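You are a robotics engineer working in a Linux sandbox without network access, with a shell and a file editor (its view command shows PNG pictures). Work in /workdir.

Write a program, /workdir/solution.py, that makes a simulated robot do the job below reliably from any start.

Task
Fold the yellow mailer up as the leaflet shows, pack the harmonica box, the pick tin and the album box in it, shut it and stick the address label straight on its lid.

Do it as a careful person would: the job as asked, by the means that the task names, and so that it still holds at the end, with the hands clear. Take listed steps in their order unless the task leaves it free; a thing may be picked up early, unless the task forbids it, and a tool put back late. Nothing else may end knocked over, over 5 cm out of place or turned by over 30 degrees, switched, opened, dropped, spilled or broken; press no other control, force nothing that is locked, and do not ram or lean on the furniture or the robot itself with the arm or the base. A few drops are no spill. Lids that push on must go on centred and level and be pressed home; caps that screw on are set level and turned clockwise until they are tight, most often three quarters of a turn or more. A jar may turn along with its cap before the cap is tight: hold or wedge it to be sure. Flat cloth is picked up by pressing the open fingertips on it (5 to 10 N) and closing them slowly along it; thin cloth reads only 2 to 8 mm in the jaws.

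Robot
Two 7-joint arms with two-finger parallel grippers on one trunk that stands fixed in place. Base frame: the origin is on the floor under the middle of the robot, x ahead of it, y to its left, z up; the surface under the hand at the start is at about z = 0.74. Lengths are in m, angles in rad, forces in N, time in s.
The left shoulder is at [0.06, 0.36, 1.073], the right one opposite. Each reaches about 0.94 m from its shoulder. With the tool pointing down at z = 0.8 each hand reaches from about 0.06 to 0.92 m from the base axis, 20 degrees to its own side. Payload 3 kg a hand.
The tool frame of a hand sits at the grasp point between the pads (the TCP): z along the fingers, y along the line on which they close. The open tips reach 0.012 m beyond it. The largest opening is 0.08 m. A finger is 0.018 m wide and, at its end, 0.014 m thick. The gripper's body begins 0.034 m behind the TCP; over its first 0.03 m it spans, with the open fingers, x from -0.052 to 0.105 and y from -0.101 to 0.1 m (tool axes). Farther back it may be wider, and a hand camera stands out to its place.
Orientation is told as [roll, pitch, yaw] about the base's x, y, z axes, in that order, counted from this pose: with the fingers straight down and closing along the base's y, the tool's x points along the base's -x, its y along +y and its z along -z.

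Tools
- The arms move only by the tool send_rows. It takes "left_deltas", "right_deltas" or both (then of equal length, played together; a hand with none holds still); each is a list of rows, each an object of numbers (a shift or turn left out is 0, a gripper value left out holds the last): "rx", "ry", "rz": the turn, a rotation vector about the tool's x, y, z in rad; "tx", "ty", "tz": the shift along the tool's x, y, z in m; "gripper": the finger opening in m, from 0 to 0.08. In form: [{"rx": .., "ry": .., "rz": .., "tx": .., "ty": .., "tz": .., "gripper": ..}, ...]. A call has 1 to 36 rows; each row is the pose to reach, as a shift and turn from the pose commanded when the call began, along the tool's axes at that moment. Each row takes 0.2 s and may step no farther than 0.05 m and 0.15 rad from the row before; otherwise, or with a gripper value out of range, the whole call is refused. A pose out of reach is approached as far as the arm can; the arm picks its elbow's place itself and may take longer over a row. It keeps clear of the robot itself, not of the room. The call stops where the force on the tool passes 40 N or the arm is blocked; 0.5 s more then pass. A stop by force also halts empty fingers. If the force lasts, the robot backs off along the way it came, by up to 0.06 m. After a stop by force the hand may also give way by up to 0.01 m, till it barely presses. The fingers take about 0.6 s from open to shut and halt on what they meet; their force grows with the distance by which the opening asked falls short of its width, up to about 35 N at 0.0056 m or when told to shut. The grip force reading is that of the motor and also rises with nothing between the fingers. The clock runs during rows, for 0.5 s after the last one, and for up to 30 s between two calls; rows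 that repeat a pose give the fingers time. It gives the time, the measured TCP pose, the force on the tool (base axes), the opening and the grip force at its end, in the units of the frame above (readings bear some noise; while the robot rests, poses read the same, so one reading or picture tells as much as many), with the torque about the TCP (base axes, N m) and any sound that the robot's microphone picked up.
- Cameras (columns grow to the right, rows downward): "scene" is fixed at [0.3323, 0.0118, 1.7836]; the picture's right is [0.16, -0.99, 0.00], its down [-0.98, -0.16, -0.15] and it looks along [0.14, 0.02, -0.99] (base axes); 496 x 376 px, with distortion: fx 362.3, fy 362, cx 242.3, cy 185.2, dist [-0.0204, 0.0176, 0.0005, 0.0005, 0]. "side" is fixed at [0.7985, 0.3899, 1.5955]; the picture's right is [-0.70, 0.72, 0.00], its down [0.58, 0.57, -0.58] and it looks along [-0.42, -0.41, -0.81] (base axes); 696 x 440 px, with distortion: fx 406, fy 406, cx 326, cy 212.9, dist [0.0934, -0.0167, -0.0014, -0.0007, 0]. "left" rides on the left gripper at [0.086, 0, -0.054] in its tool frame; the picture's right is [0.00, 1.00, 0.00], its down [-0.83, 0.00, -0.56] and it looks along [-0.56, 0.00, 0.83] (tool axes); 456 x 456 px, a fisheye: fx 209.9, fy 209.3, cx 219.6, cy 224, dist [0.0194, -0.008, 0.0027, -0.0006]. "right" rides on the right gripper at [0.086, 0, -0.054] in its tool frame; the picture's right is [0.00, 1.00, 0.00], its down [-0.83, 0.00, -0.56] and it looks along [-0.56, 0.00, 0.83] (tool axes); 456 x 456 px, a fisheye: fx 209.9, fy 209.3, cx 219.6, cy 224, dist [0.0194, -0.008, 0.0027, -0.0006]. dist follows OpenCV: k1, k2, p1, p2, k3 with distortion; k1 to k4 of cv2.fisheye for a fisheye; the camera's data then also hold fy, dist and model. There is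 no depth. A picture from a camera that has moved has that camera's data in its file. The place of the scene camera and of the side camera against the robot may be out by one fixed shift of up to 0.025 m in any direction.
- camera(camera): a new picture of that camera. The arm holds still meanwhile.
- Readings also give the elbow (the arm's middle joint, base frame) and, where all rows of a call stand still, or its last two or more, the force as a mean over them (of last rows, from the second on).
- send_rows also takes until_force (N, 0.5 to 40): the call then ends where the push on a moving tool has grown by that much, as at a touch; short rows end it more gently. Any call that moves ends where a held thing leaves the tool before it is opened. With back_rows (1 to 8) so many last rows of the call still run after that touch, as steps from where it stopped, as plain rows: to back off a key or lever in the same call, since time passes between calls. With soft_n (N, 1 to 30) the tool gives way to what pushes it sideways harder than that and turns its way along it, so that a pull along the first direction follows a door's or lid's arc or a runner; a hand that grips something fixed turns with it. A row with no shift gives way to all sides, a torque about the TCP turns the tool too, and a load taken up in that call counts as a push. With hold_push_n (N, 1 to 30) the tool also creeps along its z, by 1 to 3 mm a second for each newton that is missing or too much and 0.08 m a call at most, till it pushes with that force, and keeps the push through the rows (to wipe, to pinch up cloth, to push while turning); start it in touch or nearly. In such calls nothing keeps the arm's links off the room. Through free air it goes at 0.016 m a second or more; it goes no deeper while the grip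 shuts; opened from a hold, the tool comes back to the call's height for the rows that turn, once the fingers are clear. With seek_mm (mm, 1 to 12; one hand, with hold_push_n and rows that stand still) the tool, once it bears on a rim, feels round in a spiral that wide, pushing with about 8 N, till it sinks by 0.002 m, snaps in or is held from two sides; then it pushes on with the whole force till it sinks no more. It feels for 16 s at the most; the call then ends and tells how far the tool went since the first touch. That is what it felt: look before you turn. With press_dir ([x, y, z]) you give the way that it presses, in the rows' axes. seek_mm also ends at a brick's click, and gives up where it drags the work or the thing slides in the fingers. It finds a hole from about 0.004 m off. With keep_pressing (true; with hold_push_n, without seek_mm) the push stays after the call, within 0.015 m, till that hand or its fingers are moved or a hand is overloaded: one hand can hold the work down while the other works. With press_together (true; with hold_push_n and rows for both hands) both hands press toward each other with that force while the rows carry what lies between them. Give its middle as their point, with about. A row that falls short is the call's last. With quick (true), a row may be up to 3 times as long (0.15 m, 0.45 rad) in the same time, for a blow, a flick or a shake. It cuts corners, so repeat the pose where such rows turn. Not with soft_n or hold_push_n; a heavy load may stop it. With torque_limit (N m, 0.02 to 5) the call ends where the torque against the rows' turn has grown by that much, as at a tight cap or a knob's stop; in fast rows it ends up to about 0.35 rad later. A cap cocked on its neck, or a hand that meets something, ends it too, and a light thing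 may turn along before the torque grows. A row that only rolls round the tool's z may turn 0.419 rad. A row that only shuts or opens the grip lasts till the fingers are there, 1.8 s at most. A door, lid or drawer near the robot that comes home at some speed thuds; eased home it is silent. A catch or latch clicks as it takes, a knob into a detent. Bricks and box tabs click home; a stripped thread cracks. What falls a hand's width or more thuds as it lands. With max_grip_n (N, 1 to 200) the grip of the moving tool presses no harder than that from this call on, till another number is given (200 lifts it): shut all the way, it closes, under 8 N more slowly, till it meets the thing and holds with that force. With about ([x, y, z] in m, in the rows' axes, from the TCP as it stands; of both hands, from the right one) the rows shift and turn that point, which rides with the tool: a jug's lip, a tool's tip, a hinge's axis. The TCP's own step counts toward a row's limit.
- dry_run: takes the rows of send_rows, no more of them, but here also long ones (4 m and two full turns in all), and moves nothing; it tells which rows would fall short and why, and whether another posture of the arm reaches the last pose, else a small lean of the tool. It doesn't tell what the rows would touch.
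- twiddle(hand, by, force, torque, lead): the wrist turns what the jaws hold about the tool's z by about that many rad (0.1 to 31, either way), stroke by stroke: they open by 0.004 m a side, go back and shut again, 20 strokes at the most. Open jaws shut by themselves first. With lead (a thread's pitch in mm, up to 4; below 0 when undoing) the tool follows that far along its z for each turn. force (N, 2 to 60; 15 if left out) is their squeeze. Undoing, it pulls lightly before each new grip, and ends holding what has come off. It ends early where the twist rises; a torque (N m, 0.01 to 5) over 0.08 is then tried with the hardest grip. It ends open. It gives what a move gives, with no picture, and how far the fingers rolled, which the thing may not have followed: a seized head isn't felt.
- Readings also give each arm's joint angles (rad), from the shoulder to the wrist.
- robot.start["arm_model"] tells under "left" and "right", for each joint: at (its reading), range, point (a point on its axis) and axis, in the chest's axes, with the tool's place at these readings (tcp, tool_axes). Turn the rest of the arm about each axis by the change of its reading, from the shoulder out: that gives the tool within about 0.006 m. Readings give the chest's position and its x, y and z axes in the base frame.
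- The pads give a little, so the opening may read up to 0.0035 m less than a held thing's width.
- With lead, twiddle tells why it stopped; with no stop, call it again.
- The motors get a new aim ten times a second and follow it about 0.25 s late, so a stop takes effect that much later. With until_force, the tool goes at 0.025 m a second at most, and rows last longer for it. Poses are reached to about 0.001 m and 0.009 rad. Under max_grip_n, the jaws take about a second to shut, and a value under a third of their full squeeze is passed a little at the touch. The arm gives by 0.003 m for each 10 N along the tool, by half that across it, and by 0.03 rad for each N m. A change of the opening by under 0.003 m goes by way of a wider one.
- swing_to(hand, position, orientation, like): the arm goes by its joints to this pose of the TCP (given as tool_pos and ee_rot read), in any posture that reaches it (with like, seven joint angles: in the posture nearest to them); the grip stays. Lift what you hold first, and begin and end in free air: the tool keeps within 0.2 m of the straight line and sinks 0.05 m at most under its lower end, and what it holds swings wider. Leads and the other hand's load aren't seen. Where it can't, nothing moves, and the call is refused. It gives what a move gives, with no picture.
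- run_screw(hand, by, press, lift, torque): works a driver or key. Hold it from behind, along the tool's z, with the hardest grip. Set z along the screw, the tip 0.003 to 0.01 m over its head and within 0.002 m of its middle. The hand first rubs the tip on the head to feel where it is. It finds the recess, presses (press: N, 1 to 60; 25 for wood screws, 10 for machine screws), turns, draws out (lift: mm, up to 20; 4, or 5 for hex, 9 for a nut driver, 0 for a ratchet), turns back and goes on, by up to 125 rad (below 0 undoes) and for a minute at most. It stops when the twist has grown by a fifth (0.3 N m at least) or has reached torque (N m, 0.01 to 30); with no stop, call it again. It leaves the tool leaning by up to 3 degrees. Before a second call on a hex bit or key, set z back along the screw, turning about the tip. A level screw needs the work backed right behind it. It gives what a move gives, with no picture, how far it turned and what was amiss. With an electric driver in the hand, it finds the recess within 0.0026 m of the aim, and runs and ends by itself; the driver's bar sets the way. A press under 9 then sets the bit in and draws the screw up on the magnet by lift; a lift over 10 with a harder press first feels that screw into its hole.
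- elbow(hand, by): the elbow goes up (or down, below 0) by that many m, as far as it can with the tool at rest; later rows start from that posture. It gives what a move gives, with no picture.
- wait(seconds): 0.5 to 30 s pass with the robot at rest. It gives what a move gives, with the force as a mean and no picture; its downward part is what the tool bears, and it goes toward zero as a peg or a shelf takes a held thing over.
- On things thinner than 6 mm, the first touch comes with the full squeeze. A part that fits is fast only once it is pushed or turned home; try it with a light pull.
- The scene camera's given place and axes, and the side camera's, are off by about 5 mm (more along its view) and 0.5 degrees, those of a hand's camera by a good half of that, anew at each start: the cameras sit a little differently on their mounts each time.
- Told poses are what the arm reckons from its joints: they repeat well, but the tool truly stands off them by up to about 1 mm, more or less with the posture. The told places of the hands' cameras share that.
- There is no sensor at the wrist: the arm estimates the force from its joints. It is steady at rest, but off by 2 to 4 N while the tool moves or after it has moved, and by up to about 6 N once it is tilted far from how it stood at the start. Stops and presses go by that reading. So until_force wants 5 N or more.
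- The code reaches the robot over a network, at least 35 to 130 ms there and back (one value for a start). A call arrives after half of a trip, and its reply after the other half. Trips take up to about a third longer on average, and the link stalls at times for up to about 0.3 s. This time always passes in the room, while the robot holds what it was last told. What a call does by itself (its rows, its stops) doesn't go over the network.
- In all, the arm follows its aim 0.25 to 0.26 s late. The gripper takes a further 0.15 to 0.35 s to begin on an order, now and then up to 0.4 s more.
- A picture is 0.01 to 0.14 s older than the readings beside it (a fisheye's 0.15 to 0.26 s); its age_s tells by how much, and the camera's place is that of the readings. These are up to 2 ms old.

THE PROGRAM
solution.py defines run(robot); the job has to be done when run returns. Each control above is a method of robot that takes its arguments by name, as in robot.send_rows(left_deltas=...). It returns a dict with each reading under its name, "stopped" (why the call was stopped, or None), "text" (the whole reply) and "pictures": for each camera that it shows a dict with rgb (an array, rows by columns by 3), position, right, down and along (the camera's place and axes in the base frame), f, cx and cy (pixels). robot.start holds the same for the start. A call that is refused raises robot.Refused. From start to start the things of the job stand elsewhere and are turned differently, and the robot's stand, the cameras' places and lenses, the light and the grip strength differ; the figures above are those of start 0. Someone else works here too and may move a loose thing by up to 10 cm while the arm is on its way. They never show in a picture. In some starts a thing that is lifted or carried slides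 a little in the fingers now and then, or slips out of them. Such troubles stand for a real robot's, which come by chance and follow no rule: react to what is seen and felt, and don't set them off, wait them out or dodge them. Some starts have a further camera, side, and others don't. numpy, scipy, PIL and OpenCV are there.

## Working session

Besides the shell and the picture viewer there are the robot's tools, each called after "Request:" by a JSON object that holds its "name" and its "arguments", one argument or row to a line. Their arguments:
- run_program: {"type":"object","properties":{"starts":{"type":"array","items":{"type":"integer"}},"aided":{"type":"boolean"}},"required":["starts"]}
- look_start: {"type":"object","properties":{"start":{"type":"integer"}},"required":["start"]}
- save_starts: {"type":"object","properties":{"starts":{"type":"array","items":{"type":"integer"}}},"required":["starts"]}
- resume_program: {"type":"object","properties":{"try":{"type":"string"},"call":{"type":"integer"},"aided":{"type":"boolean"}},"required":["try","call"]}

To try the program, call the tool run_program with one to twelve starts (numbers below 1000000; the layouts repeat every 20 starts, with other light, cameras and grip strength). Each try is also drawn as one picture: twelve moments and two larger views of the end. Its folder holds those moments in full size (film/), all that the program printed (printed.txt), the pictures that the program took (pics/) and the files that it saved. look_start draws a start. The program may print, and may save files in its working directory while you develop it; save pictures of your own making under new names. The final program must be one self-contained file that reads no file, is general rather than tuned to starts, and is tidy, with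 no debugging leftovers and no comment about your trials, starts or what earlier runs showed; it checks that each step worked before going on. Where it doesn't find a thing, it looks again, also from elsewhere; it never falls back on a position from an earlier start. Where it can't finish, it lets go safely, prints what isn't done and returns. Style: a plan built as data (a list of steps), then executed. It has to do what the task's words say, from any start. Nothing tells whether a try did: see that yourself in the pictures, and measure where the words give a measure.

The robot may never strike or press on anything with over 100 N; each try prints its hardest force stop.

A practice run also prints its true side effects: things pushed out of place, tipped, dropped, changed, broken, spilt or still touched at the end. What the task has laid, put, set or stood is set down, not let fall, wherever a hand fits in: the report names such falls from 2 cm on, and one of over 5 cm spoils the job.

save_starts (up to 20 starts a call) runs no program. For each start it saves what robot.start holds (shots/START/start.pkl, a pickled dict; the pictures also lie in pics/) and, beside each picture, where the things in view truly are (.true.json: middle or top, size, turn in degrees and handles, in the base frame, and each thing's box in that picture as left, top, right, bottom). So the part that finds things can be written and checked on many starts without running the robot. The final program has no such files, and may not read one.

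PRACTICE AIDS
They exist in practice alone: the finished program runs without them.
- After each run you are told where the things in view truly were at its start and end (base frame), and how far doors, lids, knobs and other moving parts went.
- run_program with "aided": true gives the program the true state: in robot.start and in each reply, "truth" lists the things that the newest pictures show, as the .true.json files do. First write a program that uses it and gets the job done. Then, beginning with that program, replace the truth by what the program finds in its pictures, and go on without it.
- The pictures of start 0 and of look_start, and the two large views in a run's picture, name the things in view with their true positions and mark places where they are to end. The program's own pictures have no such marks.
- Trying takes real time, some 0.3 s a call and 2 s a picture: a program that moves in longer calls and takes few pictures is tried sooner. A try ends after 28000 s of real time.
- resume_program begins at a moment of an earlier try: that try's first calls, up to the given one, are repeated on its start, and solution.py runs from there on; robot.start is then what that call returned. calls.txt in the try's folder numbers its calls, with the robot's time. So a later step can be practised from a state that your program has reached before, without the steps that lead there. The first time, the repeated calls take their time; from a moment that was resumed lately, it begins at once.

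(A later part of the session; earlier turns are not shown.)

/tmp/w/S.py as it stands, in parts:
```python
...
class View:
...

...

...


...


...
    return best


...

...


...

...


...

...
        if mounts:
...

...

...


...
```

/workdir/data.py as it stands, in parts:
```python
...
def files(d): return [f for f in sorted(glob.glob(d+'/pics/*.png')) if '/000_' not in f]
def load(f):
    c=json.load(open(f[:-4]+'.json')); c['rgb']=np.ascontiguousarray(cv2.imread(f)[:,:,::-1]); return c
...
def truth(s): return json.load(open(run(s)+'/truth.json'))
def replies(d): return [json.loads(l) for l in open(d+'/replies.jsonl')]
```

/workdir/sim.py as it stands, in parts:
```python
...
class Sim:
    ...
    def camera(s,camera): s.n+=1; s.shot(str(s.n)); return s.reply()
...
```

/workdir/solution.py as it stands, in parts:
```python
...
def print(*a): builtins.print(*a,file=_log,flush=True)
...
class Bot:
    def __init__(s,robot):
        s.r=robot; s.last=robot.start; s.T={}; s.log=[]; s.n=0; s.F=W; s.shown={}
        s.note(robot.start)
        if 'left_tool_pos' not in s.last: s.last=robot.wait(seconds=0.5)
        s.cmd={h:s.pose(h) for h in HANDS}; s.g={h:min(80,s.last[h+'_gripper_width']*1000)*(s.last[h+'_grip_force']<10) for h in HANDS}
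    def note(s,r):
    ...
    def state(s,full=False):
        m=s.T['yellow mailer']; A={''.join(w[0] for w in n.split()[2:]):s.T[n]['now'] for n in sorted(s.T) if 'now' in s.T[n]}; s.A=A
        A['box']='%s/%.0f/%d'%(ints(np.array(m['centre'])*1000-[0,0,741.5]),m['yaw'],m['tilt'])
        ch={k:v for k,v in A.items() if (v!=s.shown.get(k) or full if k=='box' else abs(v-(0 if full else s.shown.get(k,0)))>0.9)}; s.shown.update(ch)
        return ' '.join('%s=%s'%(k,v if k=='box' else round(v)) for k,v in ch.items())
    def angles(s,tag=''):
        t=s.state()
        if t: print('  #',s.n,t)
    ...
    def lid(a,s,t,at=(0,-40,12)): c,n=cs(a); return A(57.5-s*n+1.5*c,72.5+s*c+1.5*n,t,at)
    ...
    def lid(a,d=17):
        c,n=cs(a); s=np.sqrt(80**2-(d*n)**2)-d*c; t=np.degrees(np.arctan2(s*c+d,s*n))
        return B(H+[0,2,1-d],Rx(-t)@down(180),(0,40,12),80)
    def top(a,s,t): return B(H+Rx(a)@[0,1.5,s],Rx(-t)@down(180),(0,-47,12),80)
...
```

View /workdir/v/m.png

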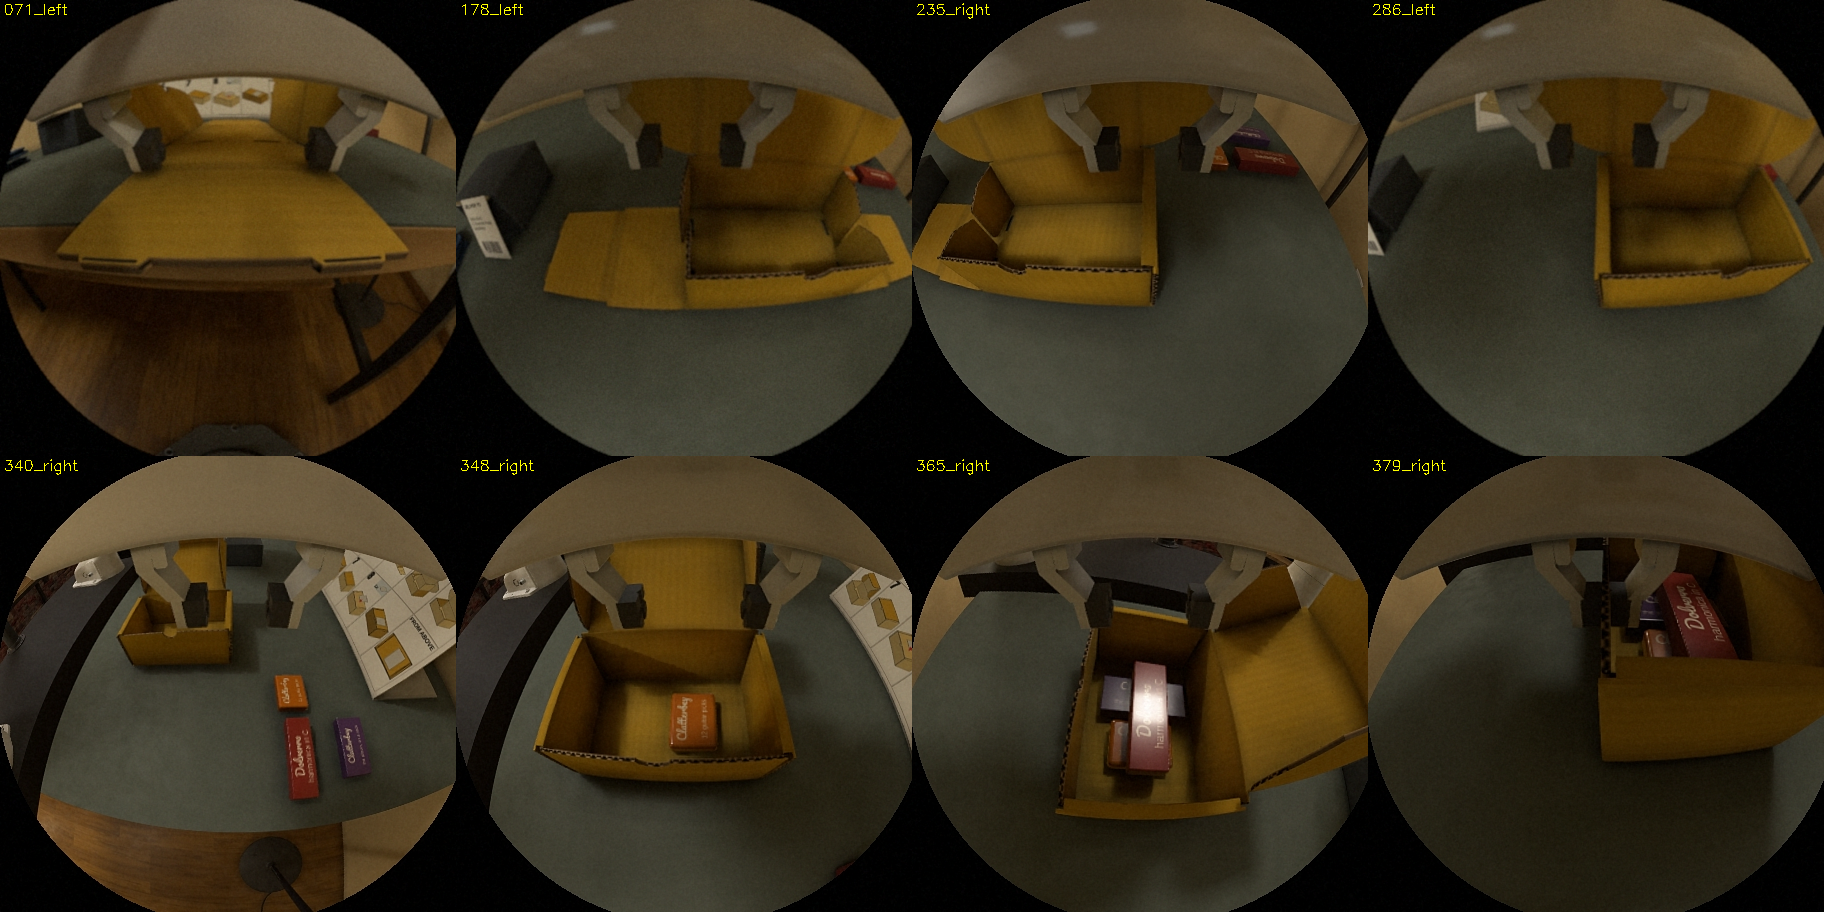

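```bash
mkdir -p /workdir/p && cd /workdir && cat > p/1_geom.py <<'E'
"""Fold the yellow mailer, pack three things in it, shut it and stick the label on its lid.

Lengths are in mm and angles in degrees; heights count from the table top.
The mailer's frame sits under the middle of its base, with y toward the lid's hinge.
"""
from collections import namedtuple
from functools import partial

import cv2
import numpy as np
from scipy.optimize import least_squares
from scipy.spatial.transform import Rotation

LEFT, RIGHT = HANDS = ("left", "right")
OTHER = {LEFT: RIGHT, RIGHT: LEFT}
SIDE = {LEFT: 1, RIGHT: -1}
TABLE = np.array([0.0, 0.0, 740.0])


class Setback(Exception):
    """A step did not go as it should."""


def need(condition, trouble):
    if not condition:
        raise Setback(trouble)


# ---------------------------------------------------------------- poses

Pose = namedtuple("Pose", "point axes opening", defaults=[None])
TCP, TIP = (0, 0, 0), (0, 0, 12)
FLIP_X, FLIP_Y = np.diag([-1.0, 1, 1]), np.diag([1.0, -1, 1])


def cos_sin(angle):
    return np.cos(np.radians(angle)), np.sin(np.radians(angle))


def wrap(angle, period=360):
    return (angle + period / 2) % period - period / 2


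def rx(angle):
    c, s = cos_sin(angle)
    return np.array([[1, 0, 0], [0, c, -s], [0, s, c]])


def ry(angle):
    c, s = cos_sin(angle)
    return np.array([[c, 0, s], [0, 1, 0], [-s, 0, c]])


def rz(angle):
    c, s = cos_sin(angle)
    return np.array([[c, -s, 0], [s, c, 0], [0, 0, 1]])


def down(azimuth):
    """Tool axes with the fingers straight down and the hand camera toward this azimuth."""
    return rz(azimuth) @ np.diag([1.0, -1, -1])


class Frame:
    """A level frame on the table. In a mirrored one, a motion serves the other side."""

    def __init__(self, x, y, yaw, mirrored=False):
        self.x, self.y, self.yaw, self.mirrored = x, y, yaw, mirrored
        self.origin = np.array([x, y, 0.0])
        self.axes = rz(yaw) @ FLIP_X if mirrored else rz(yaw)

    @classmethod
    def of(cls, state):
        return cls(state["x"], state["y"], state["yaw"])

    def mirror(self, mirrored=True):
        return Frame(self.x, self.y, self.yaw, mirrored)

    def world(self, points):
        return np.asarray(points, float) @ self.axes.T + self.origin

    def local(self, points):
        return (np.asarray(points, float) - self.origin) @ self.axes

    def __call__(self, point, axes, at=TIP, opening=None):
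        """The pose that puts the tool's point `at` on a point of this frame."""
        flip = FLIP_Y if self.mirrored else np.eye(3)
        return Pose(self.world(point - axes @ np.array(at, float)), self.axes @ axes @ flip, opening)

    def toward(self, goal, part, pivot=(0, 0, 0)):
        """The frame part of the way to goal, with the pivot on a straight line."""
        yaw = self.yaw + part * wrap(goal.yaw - self.yaw)
        point = (1 - part) * self.world(pivot) + part * goal.world(pivot)
        return Frame(*(point - rz(yaw) @ pivot)[:2], yaw, self.mirrored)


# ---------------------------------------------------------------- shapes

def rectangle(x0, x1, y0, y1):
    return [(x0, y0), (x1, y0), (x1, y1), (x0, y1)]


def symmetric(half):
    """An outline from its half at positive x."""
    return half + [(-x, y) for x, y in reversed(half)]


def block(xs, ys, zs, step=12):
    """Points that fill a block."""
    spans = [np.linspace(a, b, int(abs(b - a) / step) + 2) for a, b in (xs, ys, zs)]
    return np.stack(np.meshgrid(*spans), -1).reshape(-1, 3)


class Plate:
    """A convex plate that may fold on its parent; folds lists the edges that are creases."""

    def __init__(self, corners, folds=(), parent=None, hinge=(0, 0), turn=None, step=7):
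        self.corners, self.folds, self.parent, self.turn = corners, folds, parent, turn
        self.hinge = np.array([*hinge, 0.0])
        starts = np.c_[corners, np.zeros(len(corners))]
        runs = np.roll(starts, -1, 0) - starts
        lengths = np.linalg.norm(runs, axis=1)
        normals = np.cross(runs, [0, 0, 1]) / lengths[:, None]
        self.normals = normals * np.sign(normals[0] @ (starts[0] - starts.mean(0)))
        self.limits = (self.normals * starts).sum(1)
        counts = np.ceil(lengths / step).astype(int)
        edge = np.repeat(np.arange(len(corners)), counts)
        along = np.concatenate([(np.arange(n) + 0.5) / n for n in counts])
        self.rim = starts[edge] + along[:, None] * runs[edge]
        self.outward, self.creased = self.normals[edge], np.isin(edge, folds)


class Shape:
    """Hinged plates of one thickness. A state holds x, y, z, yaw and the plates' angles."""

    def __init__(self, plates, thickness, tint, solid=False):
        self.plates, self.half, self.tint, self.solid = plates, thickness / 2, tint, solid
        self.owner = np.concatenate([[name] * len(p.rim) for name, p in plates.items()])
        self.creased = np.concatenate([p.creased for p in plates.values()])

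    def placed(self, state):
        """The origin and axes of each plate's middle plane."""
        axes = rz(state["yaw"]) @ rx(state.get("pitch", 0)) @ ry(state.get("roll", 0))
        places = {None: (np.array([state["x"], state["y"], state.get("z", 0) + self.half]), axes)}
        for name, plate in self.plates.items():
            origin, axes = places[plate.parent]
            turned = axes @ plate.turn(state[name]) if state.get(name) else axes
            places[name] = origin + (axes - turned) @ plate.hinge, turned
        del places[None]
        return places

    def rims(self, state):
        return [self.plates[name].rim @ axes.T + origin for name, (origin, axes) in self.placed(state).items()]

    def first_hit(self, places, eye, points):
        """How far behind each point the ray from the eye first meets a plate."""
        rays = points - eye
        nearest = np.full(len(points), np.inf)
        for name, (origin, axes) in places.items():
            plate, start, run = self.plates[name], (eye - origin) @ axes, rays @ axes
            part = -start[2] / (run[:, 2] + 1e-9)
            inside = ((start + part[:, None] * run) @ plate.normals.T < plate.limits).all(1)
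            nearest = np.where(inside & (part > 0), np.minimum(nearest, part), nearest)
        return (nearest - 1) * np.linalg.norm(rays, axis=1)

    def edges(self, state, eye):
        """For each rim point: whether the colour visibly ends there, where exactly, and toward where."""
        places = self.placed(state)
        rim = np.vstack(self.rims(state))
        outward = np.vstack([p.outward @ places[n][1].T for n, p in self.plates.items()])
        face = np.vstack([np.tile(places[n][1][:, 2], (len(p.rim), 1)) for n, p in self.plates.items()])
        sight = (eye - rim) / np.linalg.norm(eye - rim, axis=1, keepdims=True)
        face *= np.sign((face * sight).sum(1, keepdims=True))
        facing, edgewise = (face * sight).sum(1, keepdims=True), (outward * sight).sum(1, keepdims=True)
        across = (facing * outward - edgewise * face) / np.hypot(facing, edgewise)
        if self.solid:
            return np.ones(len(rim), bool), -np.sign(edgewise) * face * self.half, across
        offset = self.half * np.where(self.creased[:, None], across, face)
        bare = self.first_hit(places, eye, rim + offset - across) > -2
        behind = self.first_hit(places, eye, rim + offset + 4.5 * across)
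        cut_shows = ~self.creased & (edgewise[:, 0] > 0.5) & (behind > 12)
        return bare & (facing[:, 0] > 0.12) & (np.isinf(behind) | cut_shows), offset, across


def mailer_plates():
    plates = {
        "base": Plate(rectangle(-88, 88, -56.5, 56.5), range(4)),
        "front": Plate(rectangle(-85, 85, -127.5, -56.5), (1, 2, 3), "base", (0, -56.5), lambda a: rx(-a)),
        "back": Plate(rectangle(-85, 85, 56.5, 127.5), range(4), "base", (0, 56.5), rx),
        "lid": Plate(rectangle(-77, 77, 127.5, 237), range(4), "back", (0, 127.5), rx),
        "flap": Plate(symmetric([(72, 237), (72, 285), (67, 297), (56, 301)]), [7], "lid", (0, 237), rx),
    }
    ear = [(85, 59.5), (137, 59.5), (137, 110), (112, 124), (85, 126)]
    wing = [(77, 131), (100, 137), (120, 150), (133, 165), (138, 177), (138, 209), (77, 230)]
    for side, sign in ((LEFT, -1), (RIGHT, 1)):
        for name, corners, folds, parent in (
                ("front ear", [(x, -y) for x, y in ear], [4], "front"),
                ("back ear", ear, [4], "back"),
                ("outer", rectangle(88, 159.3, -57, 57), (1, 3), "base"),
                ("top", rectangle(159.3, 166.2, -54, 54), (1, 3), f"{side} outer"),
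                ("inner", [(166.2, -53), (235.5, -51), (235.5, 51), (166.2, 53)], [3], f"{side} top"),
                ("wing", wing, [6], "lid")):
            corners = [(sign * x, y) for x, y in corners]
            plates[f"{side} {name}"] = Plate(corners, folds, parent, corners[0], lambda a, s=sign: ry(-s * a))
    return plates


YELLOWNESS, REDNESS, WHITENESS = (0, 1, -1.25), (1, -1.53, 0.63), (0, 0, 1)
Item = namedtuple("Item", "length width height colour")
ITEMS = {"pick tin": Item(58, 44, 16, "orange"),
         "album box": Item(85, 40, 16, "purple"),
         "harmonica box": Item(106, 32, 20, "red")}
MAILER = Shape(mailer_plates(), 3, YELLOWNESS)
LABEL = Shape({"label": Plate(rectangle(-31, 31, -44, 44), step=3)}, 0, WHITENESS, solid=True)
SHAPES = {name: Shape({name: Plate(rectangle(-l / 2, l / 2, -w / 2, w / 2), step=3)}, h, REDNESS, solid=True)
          for name, (l, w, h, _) in ITEMS.items()}
FEEDER_TOP = 75
FEEDER = rectangle(-60, 60, -20, 98)

E
cat > p/2_see.py <<'E'

# ---------------------------------------------------------------- seeing

CELL = 4
MAP_CORNER = np.array([40.0, -720.0])
MAP = np.stack(np.mgrid[:240, :360], -1) * CELL + MAP_CORNER


class View:
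    """A picture of a hand camera. Its mount is a small shift and turn that corrects the told place."""

    def __init__(self, hand, picture, tool, mount):
        self.hand, self.lens = hand, picture
        self.told_eye = 1000 * np.array(picture["position"]) - TABLE
        self.told_axes = np.array([picture[key] for key in ("right", "down", "along")]).T
        self.set_mount(mount)
        self.rgb = cv2.GaussianBlur(np.asarray(picture["rgb"], np.float32), (0, 0), 0.8)
        rows, columns = np.indices(self.rgb.shape[:2])
        inner, outer = tool.opening / 2 - 2, tool.opening / 2 + 17
        parts = [block((-23, 23), (-103, 103), (-50, -32))]
        parts += [np.vstack([block((-12, 12), (s * inner, s * outer), (-5, 15)),
                             block((-13, 13), (s * inner, s * (outer + 12)), (-34, -18))]) for s in (1, -1)]
        hidden = self.fill([part @ tool.axes.T + tool.point for part in parts], hull=True)
        radius = np.hypot(columns - picture["cx"], rows - picture["cy"])
        self.valid = (radius < 0.49 * len(rows)) & ~hidden
        self.colours = self.classify()

    def set_mount(self, mount):
        self.eye = self.told_eye + self.told_axes @ mount[:3]
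        self.axes = self.told_axes @ Rotation.from_rotvec(np.radians(mount[3:])).as_matrix()

    def classify(self):
        red, green, blue = np.moveaxis(np.log(cv2.GaussianBlur(self.rgb, (0, 0), 0.8) + 4), -1, 0)
        a, b = red - green, green - blue
        masks = {"yellow": (b > 0.8) & (a > 0.1) & (a < 0.25 + 0.16 * b),
                 "orange": (b > 0.5) & (a > 0.3 + 0.16 * b) & (a < 0.3 + 0.5 * b),
                 "red": (a > 0.45) & (a > 0.35 + 0.55 * b) & (b > -0.02),
                 "purple": (a > 0.14) & (b < 0.03),
                 "table": (a > -0.13) & (a < 0.045 + 0.25 * b) & (b > 0.04) & (b < 0.7)}
        table = masks["table"] & self.valid
        light = green - np.median(green[table if table.any() else self.valid])
        masks["white"] = (light > 0.35) & (np.abs(a - 0.12) < 0.12) & (np.abs(b - 0.2) < 0.2)
        masks["dark"] = light < -0.3
        return {name: mask & self.valid for name, mask in masks.items()}

    def project(self, points):
        x, y, z = np.moveaxis((points - self.eye) @ self.axes, -1, 0)
        radius = np.hypot(x, y) + 1e-9
        angle = np.minimum(np.arctan2(radius, z), 1.7)
        scale = angle * np.polyval([*self.lens["dist"][::-1], 1], angle ** 2) / radius
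        return np.stack([self.lens["cx"] + self.lens["f"] * x * scale,
                         self.lens["cy"] + self.lens["fy"] * y * scale], -1)

    @staticmethod
    def sample(image, pixels):
        return cv2.remap(image.astype(np.float32), pixels.astype(np.float32), None, cv2.INTER_LINEAR)

    def fill(self, outlines, hull=False, shrink=1):
        mask = np.zeros(self.rgb[::shrink, ::shrink, 0].shape, np.uint8)
        for outline in outlines:
            pixels = np.round(self.project(outline) * 16 / shrink).astype(np.int32)
            cv2.fillPoly(mask, [cv2.convexHull(pixels) if hull else pixels], 1, shift=4)
        return mask > 0


def from_above(views, colour, height):
    """A map of the share of the views that see this colour on a level plane."""
    points = np.dstack([MAP, np.full(MAP.shape[:2], height)])
    seen, coloured = 0, 0
    for view in views:
        pixels = view.project(points)
        seen += view.sample(view.valid, pixels)
        coloured += view.sample(view.colours[colour], pixels)
    return coloured / np.maximum(seen, 1)


def stencil(outlines, yaw, radius):
    """Outlines turned by yaw and drawn to the map's scale about its middle cell."""
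    cells = int(radius / CELL)
    image = np.zeros((2 * cells + 1,) * 2, np.uint8)
    for outline in outlines:
        corners = np.array(outline, float)[:, :2] @ rz(yaw)[:2, :2].T / CELL + cells
        cv2.fillPoly(image, [np.round(corners[:, ::-1] * 16).astype(np.int32)], 1, shift=4)
    return image.astype(np.float32)


def correlate(image, kernel):
    return cv2.filter2D(image.astype(np.float32), -1, kernel, borderType=cv2.BORDER_CONSTANT)


def best_place(score_at, yaws):
    """The best score and its state over maps of scores, one for each yaw."""
    best = -np.inf, None
    for yaw in yaws:
        scores = score_at(yaw)
        cell = np.unravel_index(scores.argmax(), scores.shape)
        if scores[cell] > best[0]:
            best = scores[cell], {"x": MAP[cell][0], "y": MAP[cell][1], "yaw": float(yaw)}
    return best


def match_outline(share, shape, yaws, allowed=1):
    """Where a flat shape best covers a colour that ends around it."""
    outlines = [plate.corners for plate in shape.plates.values()]
    radius = np.linalg.norm(np.vstack(outlines), axis=1).max() + 30

    def score_at(yaw):
        inside = stencil(outlines, yaw, radius)
        around = cv2.dilate(inside, np.ones((9, 9))) - inside
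        return correlate(share, inside / inside.sum() - around / around.sum()) * allowed
    return best_place(score_at, yaws)


Match = namedtuple("Match", "view index offset normal pixel strength")


def match_edges(view, shape, state, reach):
    """Look up to reach pixels across each visible edge for where the shape's colour ends."""
    shows, offset, across = shape.edges(state, view.eye)
    points = np.vstack(shape.rims(state)) + offset
    pixel = view.project(points)
    normal = view.project(points + np.cross(points - view.eye, across) * 1e-3) - pixel
    normal = normal[:, ::-1] * (1, -1) / (np.linalg.norm(normal, axis=1, keepdims=True) + 1e-9)
    shifts = np.arange(-reach - 1.5, reach + 1.6, 0.5)
    line = pixel[:, None] + shifts[:, None] * normal[:, None]
    index = np.flatnonzero(shows & (view.sample(view.valid, line).min(1) > 0.99))
    profile = view.sample(view.rgb @ np.float32(shape.tint), line)[index]
    drop = profile[:, :-4] - profile[:, 4:]
    shifts = shifts[3:-3]
    peaks = np.where((drop[:, 1:-1] >= drop[:, :-2]) & (drop[:, 1:-1] > drop[:, 2:]), drop[:, 1:-1], 0)
    best = (peaks * np.exp(-0.5 * (shifts / reach) ** 2)).argmax(1)
    rows = np.arange(len(index))
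    before, at, after = (drop[rows, best + k] for k in range(3))
    shift = shifts[best] + np.clip(0.25 * (after - before) / np.maximum(2 * at - before - after, 1e-3), -0.5, 0.5)
    strength = np.clip((peaks[rows, best] - 4) / 6, 0, 1)
    return Match(view, index, offset[index], normal[index], pixel[index] + shift[:, None] * normal[index], strength)


def misses(match, rim):
    return ((match.view.project(rim[match.index] + match.offset) - match.pixel) * match.normal).sum(1)


def fit(views, shape, state, spread, reaches=(8, 4, 2.5), mounts=None):
    """Adjust the state's entries named in spread, and the mounts if given, till the edges agree."""
    names = list(spread)
    scale = np.r_[list(spread.values()), [3, 3, 3, 0.4, 0.4, 0.4] * len(mounts or ())]
    start = np.array([state.get(name, 0) for name in names])

    def apply(steps):
        values = steps * scale
        if mounts:
            mounts.update(zip(list(mounts), values[len(names):].reshape(-1, 6)))
            for view in views:
                view.set_mount(mounts[view.hand])
        return {**state, **dict(zip(names, start + values[:len(names)]))}

    def errors(steps, matches, softness):
        rim = np.vstack(shape.rims(apply(steps)))
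        error = np.concatenate([misses(match, rim) for match in matches]) / softness
        weight = np.concatenate([match.strength for match in matches]) * softness
        return np.r_[weight * np.sign(error) * np.sqrt(np.log1p(error ** 2)), steps]

    steps = np.zeros(len(scale))
    for reach in reaches:
        current = apply(steps)
        matches = [match_edges(view, shape, current, reach) for view in views]
        steps = least_squares(errors, steps, args=(matches, reach / 4), method="lm", ftol=1e-4).x
    return apply(steps)


def support(views, shape, state, plates=None):
    """The share of the visible edges, of all plates or of some, that the pictures bear out."""
    rim = np.vstack(shape.rims(state))
    wanted = np.isin(shape.owner, plates or list(shape.plates))
    found = [(match.strength * (np.abs(misses(match, rim)) < 1.5))[wanted[match.index]]
             for match in (match_edges(view, shape, state, 2.5) for view in views)]
    return np.concatenate(found).sum() / (sum(map(len, found)) + 4)

E
cat > build.sh <<'E'
#!/bin/bash
# build.sh [extra files] : p/*.py (+ extra) -> solution.py
cd /workdir; cat p/[0-9]_*.py "$@" > solution.py
E
chmod +x build.sh
cat > vis.py <<'E'
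"offline access to the program parts + recorded pictures"
import glob,sys,types,numpy as np,cv2,json,os
sys.path.insert(0,'/workdir'); import data
S=types.ModuleType('S'); src=''.join(open(f).read() for f in sorted(glob.glob('/workdir/p/[0-9]_*.py'))); open('/tmp/w/S.py','w').write(src); exec(compile(src,'/tmp/w/S.py','exec'),S.__dict__)
np.set_printoptions(precision=2,suppress=True,linewidth=200)
def tool(r,h): return S.Pose(np.array(r[h+'_tool_pos'])*1000-S.TABLE,S.Rotation.from_euler('xyz',r[h+'_ee_rot']).as_matrix()@S.down(180),r[h+'_gripper_width']*1000)
def views(d,mounts=None):
    F=data.files(d); V=[]; last=None; k=0
    for r in data.replies(d):
        if 'left_tool_pos' in r: last=r
        elif 'taken' in r and last:
            f=F[k]; k+=1; h=f[:-4].split('_')[-1]
            if h in S.HANDS:
                v=S.View(h,data.load(f),tool(last,h),mounts[h] if mounts else np.zeros(6)); v.file=f; v.truth={t['name']:t for t in r.get('truth',[])}; V.append(v)
    return V
def true(t): return dict(x=t['centre'][0]*1000,y=t['centre'][1]*1000,yaw=t['yaw'])
def diff(a,b,p=360): return np.array([a['x']-b['x'],a['y']-b['y'],S.wrap(a['yaw']-b['yaw'],p)])
def draw(v,shape=None,state=None,sc=2,gain=1.4):
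    im=cv2.resize(np.clip(v.lens['rgb'][:,:,::-1]*gain*(0.5+0.5*v.valid[...,None]),0,255).astype(np.uint8),None,fx=sc,fy=sc,interpolation=cv2.INTER_CUBIC)
    if shape:
        m=S.match_edges(v,shape,state,2.5); rim=np.vstack(shape.rims(state)); e=S.misses(m,rim)
        for p,ok in zip(v.project(rim[m.index]+m.offset),(abs(e)<1.5)&(m.strength>.5)): cv2.circle(im,tuple(np.round(((p+.5)*sc-.5)*16).astype(int)),20,(255,255,0) if ok else (255,0,255),-1,shift=4)
    return im[::-1,::-1].copy()
def sheet(ims,cols,tags=None):
    ims=list(ims)
    for i,t in enumerate(tags or []): cv2.putText(ims[i],str(t),(3,14),0,.5,(0,255,255))
    while len(ims)%cols: ims.append(ims[0]*0)
    cv2.imwrite('/workdir/v/m.png',np.vstack([np.hstack(ims[i:i+cols]) for i in range(0,len(ims),cols)]))
E
cat > /tmp/w/v1.py <<'E'
import sys,time,pickle; sys.path.insert(0,'/workdir')
from vis import *
out={}
for s in range(20):
    V=views(data.run(s)); T=data.truth(s); t0=time.time()
    sc,st=S.match_outline(S.from_above(V[:2],'yellow',3),S.MAILER,range(0,360,6))
    sp=dict(x=20,y=20,yaw=10); a=S.fit(V[:2],S.MAILER,st,sp); t1=time.time()
    M={h:np.zeros(6) for h in S.HANDS}; b=S.fit(V[:6],S.MAILER,a,sp,(8,4,2.5,2.5),M); t=true(T['yellow mailer'])
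    c=S.fit(V[:2],S.MAILER,st,sp); out[s]=(M,b)
    print(s,'%.2f'%sc,diff(st,t),diff(a,t),diff(b,t),diff(c,b),'%.2f'%S.support(V[:6],S.MAILER,b),M['left'],'%.1f %.1f'%(t1-t0,time.time()-t1))
pickle.dump(out,open('/tmp/w/cal.pkl','wb'))
sheet([draw(v,S.MAILER,b) for v in (V[1],V[2])],2)
E
python3 /tmp/w/v1.py
```

```text
0 0.96 [ 2. -3.  0.] [ 1.59 -2.73 -0.39] [ 0.21 -0.47 -0.2 ] [ 0.17 -0.04 -0.03] 0.98 [-0.31 -0.95  0.67  0.18  0.22  0.14] 0.5 0.4
1 0.88 [ 1. -5.  2.] [-2.85 -3.72 -0.22] [-0.96 -0.29 -0.17] [-0.14  0.08 -0.02] 0.97 [ 2.58 -2.83 -0.7  -0.52  0.26 -0.06] 0.5 0.4
2 0.94 [-3. -3.  0.] [-1.56 -1.5  -0.35] [-0.36 -0.52 -0.26] [ 0.   -0.09 -0.02] 0.98 [ 1.35  1.15  3.06  0.25 -0.05 -0.25] 0.5 0.3
3 0.90 [ 4. -2.  0.] [ 1.8  -3.15  0.25] [ 0.01 -0.64  0.23] [-0.09 -0.03  0.05] 0.93 [ 2.4   0.45  1.76  0.21 -0.07  0.2 ] 0.5 0.4
4 0.94 [1. 3. 0.] [-1.8   2.24  0.46] [0.51 0.42 0.15] [ 0.05 -0.11 -0.02] 0.98 [-1.68  3.33  2.64  0.02 -0.24  0.35] 0.5 0.4
5 0.91 [-5.  0.  1.] [-3.88  1.68  0.19] [0.31 0.35 0.47] [ 0.21 -0.15  0.  ] 0.93 [-1.75  0.41 -0.56 -0.21  0.17 -0.32] 0.5 0.4
6 0.93 [ 0.  4. -1.] [-1.31 -0.06  0.2 ] [ 0.26 -0.35  0.07] [ 0.1  -0.15  0.01] 0.98 [-0.42  2.09  1.78  0.13 -0.04  0.05] 0.5 0.3
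7 0.92 [ 2.  0. -1.] [ 1.51 -2.06 -0.27] [-0.55 -0.86 -0.14] [ 0.03 -0.21  0.  ] 0.98 [-0.49 -2.3  -5.57  0.11  0.1  -0.15] 0.5 0.4
8 0.92 [-1.  1. -1.] [-1.57 -2.59  0.21] [ 0.7   0.84 -0.16] [ 0.05 -0.18  0.01] 0.98 [ 2.66  1.93 -1.12 -0.18 -0.11  0.47] 0.5 0.4
9 0.88 [ 1. -3.  1.] [-0.32 -2.72 -0.33] [-0.49 -0.71 -0.37] [-0.06 -0.27  0.02] 0.98 [ 3.43 -0.11  2.9   0.15 -0.07  0.05] 0.5 0.4
10 0.86 [-7. -6. -2.] [1.12 0.35 0.04] [0.04 1.85 0.16] [-0.05 -0.12  0.02] 0.98 [ 0.83 -0.06  4.96 -0.33  0.09  0.  ] 0.5 0.4
11 0.90 [-1. -5.  2.] [-0.75 -2.02  0.42] [0.53 0.11 0.13] [ 0.15 -0.12  0.01] 0.96 [-1.42  3.02  0.53 -0.11  0.11  0.21] 0.5 0.4
12 0.86 [ 2. -5.  3.] [-0.29 -1.75  0.02] [ 0.13 -0.26  0.14] [-0.08 -0.12  0.01] 0.98 [ 1.28 -0.45 -3.3  -0.1   0.12  0.05] 0.5 0.4
13 0.86 [-7. -5. -3.] [-1.38 -3.73 -0.03] [ 0.51 -0.31 -0.14] [-0.25 -0.07  0.01] 0.98 [ 3.82  1.21  1.54 -0.32 -0.11  0.06] 0.5 0.4
14 0.89 [-3. -4. -2.] [-1.43 -3.6  -0.5 ] [-0.12  0.86 -0.64] [-0.01 -0.15  0.  ] 0.97 [0.85 0.1  7.   0.16 0.01 0.15] 0.5 0.4
15 0.90 [-2.  0. -1.] [-2.95 -1.58 -0.15] [-0.76 -0.27 -0.16] [ 0.03 -0.14  0.04] 0.97 [-0.22 -1.69 -3.01 -0.26 -0.14  0.07] 0.5 0.3
16 0.88 [-2. -7.  1.] [-2.23 -4.93 -0.34] [ 1.28 -0.34 -0.16] [ 0.02 -0.19 -0.01] 0.94 [1.69 0.15 9.32 0.42 0.15 0.11] 0.5 0.4
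17 0.91 [ 0.  3. -2.] [-0.35 -1.   -0.11] [ 1.18  1.2  -0.2 ] [-0.08 -0.31 -0.01] 0.98 [ 2.64  0.51 -1.81 -0.2  -0.03  0.26] 0.5 0.4
18 0.92 [ 6. -4.  1.] [ 1.61 -4.95 -0.42] [ 0.9  -0.59 -0.47] [-0.1  -0.23  0.03] 0.97 [ 1.59 -3.28  3.67  0.05  0.02  0.11] 0.5 0.4
19 0.86 [ 4. -8.  3.] [-0.17 -7.17  0.33] [ 0.69 -0.07  0.35] [-0.13 -0.04  0.01] 0.97 [3.02 0.3  2.8  0.11 0.3  0.15] 0.5 0.4
```

View /workdir/v/m.png

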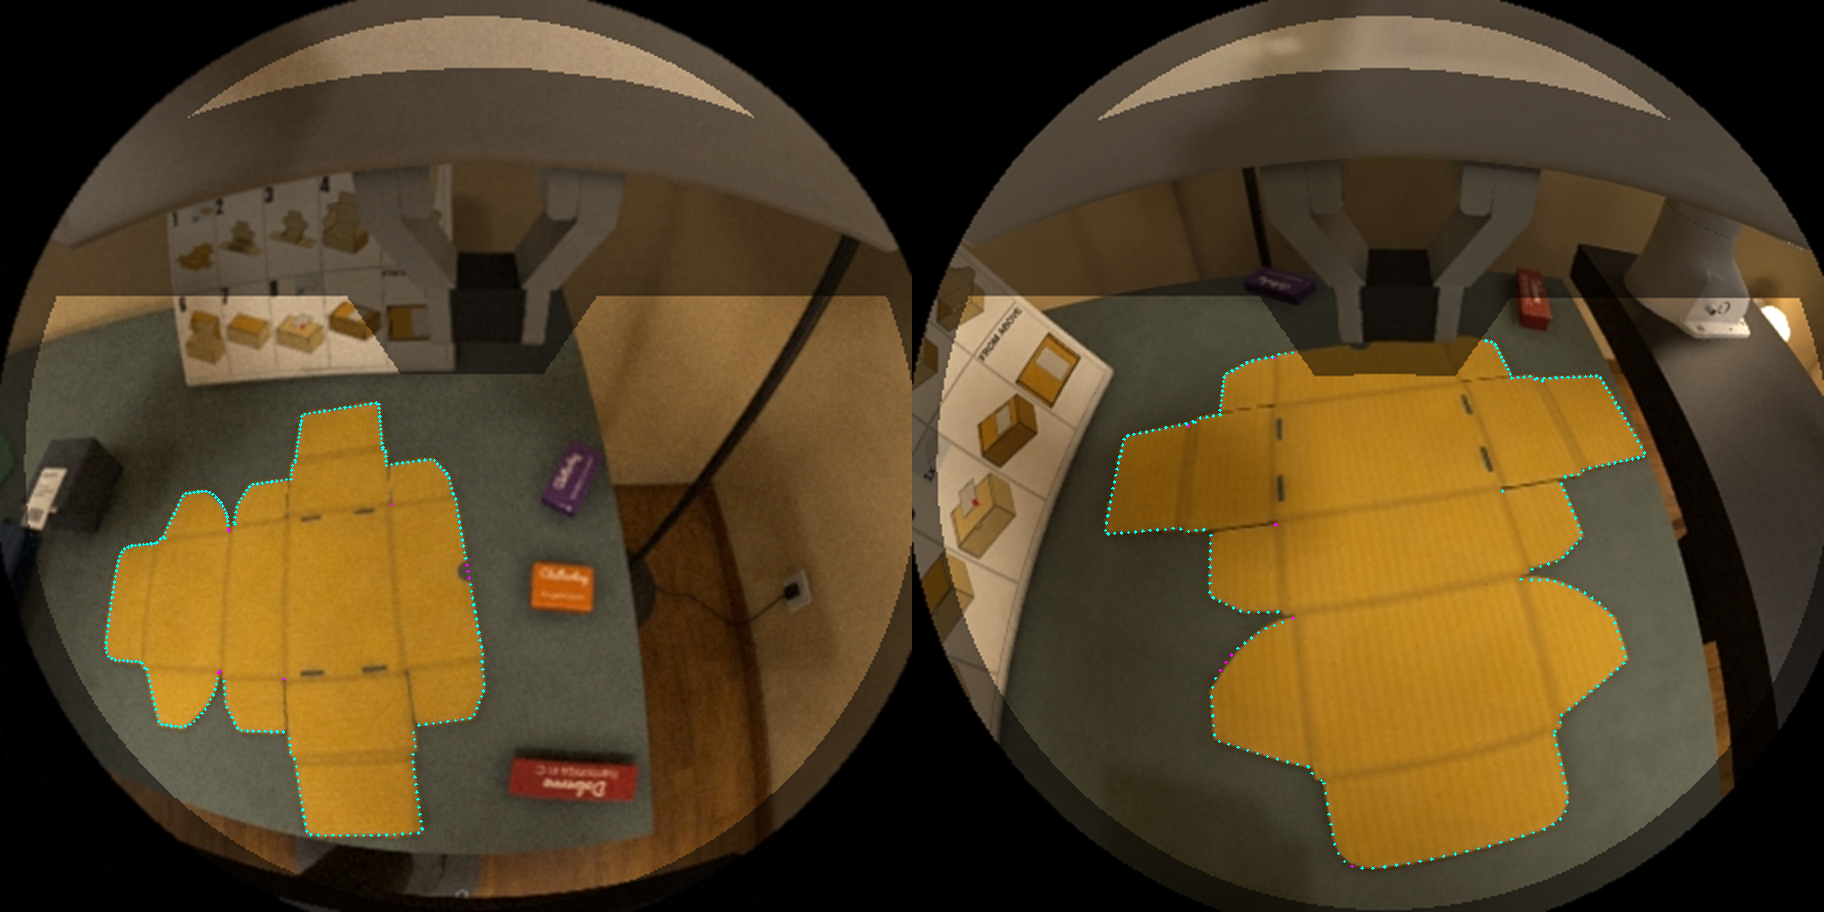

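```bash
cd /workdir && python3 - <<'E'
import re
s=open('p/2_see.py').read()
a=s.index("        rows, columns = np.indices"); b=s.index("        self.colours = self.classify()")
s=s[:a]+"        self.valid = self.unhidden(tool)\n"+s[b:]
s=s.replace('''    def classify(self):''','''    def spread(self, angle):
        return angle * np.polyval([*self.lens["dist"][::-1], 1], angle ** 2)

    def unhidden(self, tool):
        """The pixels inside the lens's circle that the camera's own hand leaves free."""
        rows, columns = np.indices(self.rgb.shape[:2])
        x, y = (columns - self.lens["cx"]) / self.lens["f"], (rows - self.lens["cy"]) / self.lens["fy"]
        radius, angles = np.hypot(x, y) + 1e-9, np.linspace(0, 1.7, 50)
        angle = np.interp(radius, self.spread(angles), angles)
        rays = np.dstack([x, y, radius / np.tan(angle)]) @ self.axes.T @ tool.axes
        eye = (self.eye - tool.point) @ tool.axes
        free = radius * self.lens["f"] < 0.49 * len(rows)
        for plane in (21, 10, 0, -10):
            hits = eye + rays * (plane - eye[0]) / np.minimum(rays[..., :1], -1e-6)
            out, depth = np.abs(hits[..., 1]) - tool.opening / 2, hits[..., 2]
            finger = (depth < 15) & (out > -3) & (out < np.clip(13 - 0.9 * depth, 18, 36))
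            free &= (depth > -30) if plane > 10 else ~finger
        return free

    def classify(self):''')
s=s.replace('''        angle = np.minimum(np.arctan2(radius, z), 1.7)
        scale = angle * np.polyval([*self.lens["dist"][::-1], 1], angle ** 2) / radius
''','''        scale = self.spread(np.minimum(np.arctan2(radius, z), 1.7)) / radius
''')
s=s.replace("def fill(self, outlines, hull=False, shrink=1):","def fill(self, outlines, shrink=1):").replace("[cv2.convexHull(pixels) if hull else pixels]","[pixels]")
open('p/2_see.py','w').write(s)
E
cat > /tmp/w/v2.py <<'E'
import sys,time,pickle; sys.path.insert(0,'/workdir')
from vis import *
cal=pickle.load(open('/tmp/w/cal.pkl','rb'))
r=.333333; X,Y=np.meshgrid(np.arange(0,250,r),np.arange(310,-140,-r)); X,Y=X.T[::-1,::-1],Y.T[::-1,::-1]; A=0;N=0; R=[]
for s in range(20):
    M,st=cal[s]; V=views(data.run(s),M); F=S.Frame.of(st)
    for v in V[2:6]:
        for sg in (1,-1):
            p=v.project(F.world(np.dstack([sg*X,Y,X*0+3]))); w=v.sample(v.valid,p)[...,None]; A=A+v.sample(v.lens['rgb'],p)*w; N=N+w
    rim=np.vstack(S.MAILER.rims(st)); out=np.vstack([p.outward for p in S.MAILER.plates.values()])
    for k,v in enumerate(V[:6]):
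        m=S.match_edges(v,S.MAILER,st,2.5); e=S.misses(m,rim); d=v.eye-rim[m.index]; d/=np.linalg.norm(d,axis=1,keepdims=True)
        R+=list(np.c_[e,(out[m.index]@F.axes.T*d).sum(1),abs(out[m.index,0]),m.strength,e*0+k])
R=np.array(R); R=R[abs(R[:,0])<1.5]
for k in (R[:,4]<2,R[:,4]>=2):
  for ox in (R[:,2]<.2,R[:,2]>.8): print(np.array([R[k&ox&(R[:,1]>a)&(R[:,1]<a+.2),0].mean() for a in np.arange(-.8,.5,.2)]),R[k&ox,0].std())
im=np.clip(A/N*1.5,0,255).astype(np.uint8)[:,:,::-1].copy()
for p in S.MAILER.plates.values():
    for x,y in np.r_[p.rim[:,:2],p.corners]: cv2.circle(im,(int((y-Y[0,0])/r*16),int((X[0,0]-x)/r*16)),16,(255,255,0),-1,shift=4)
for y in range(-120,310,20): cv2.putText(im,str(y),(int((y-Y[0,0])/r)-10,12),0,.35,(255,255,255)); im[::10,int(round((y-Y[0,0])/r))]=255
for x in range(20,250,20): cv2.putText(im,str(x),(0,int((X[0,0]-x)/r)),0,.35,(255,255,255)); im[int(round((X[0,0]-x)/r)),::10]=255
cv2.imwrite('/workdir/v/m.png',np.hstack([im,cv2.resize(np.vstack([draw(V[1],sc=1),draw(V[7],sc=1)]),(len(im)//2,len(im)))]))
E
python3 /tmp/w/v2.py
```

```text
[-0.05  0.05  0.05  0.01 -0.11 -0.   -0.19] 0.338472372798906
[-0.04 -0.01 -0.04 -0.12 -0.19 -0.18 -0.06] 0.4296891754879372
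[-0.1  -0.06 -0.02 -0.02 -0.12 -0.17 -0.48] 0.38075222729016106
[ 0.01 -0.08 -0.07 -0.02 -0.15 -0.08   nan] 0.47754732240043435/tmp/w/v2.py:16: RuntimeWarning: Mean of empty slice.
  for ox in (R[:,2]<.2,R[:,2]>.8): print(np.array([R[k&ox&(R[:,1]>a)&(R[:,1]<a+.2),0].mean() for a in np.arange(-.8,.5,.2)]),R[k&ox,0].std())
numpy/_core/_methods.py:144: RuntimeWarning: invalid value encountered in scalar divide
  ret = ret.dtype.type(ret / rcount)
```

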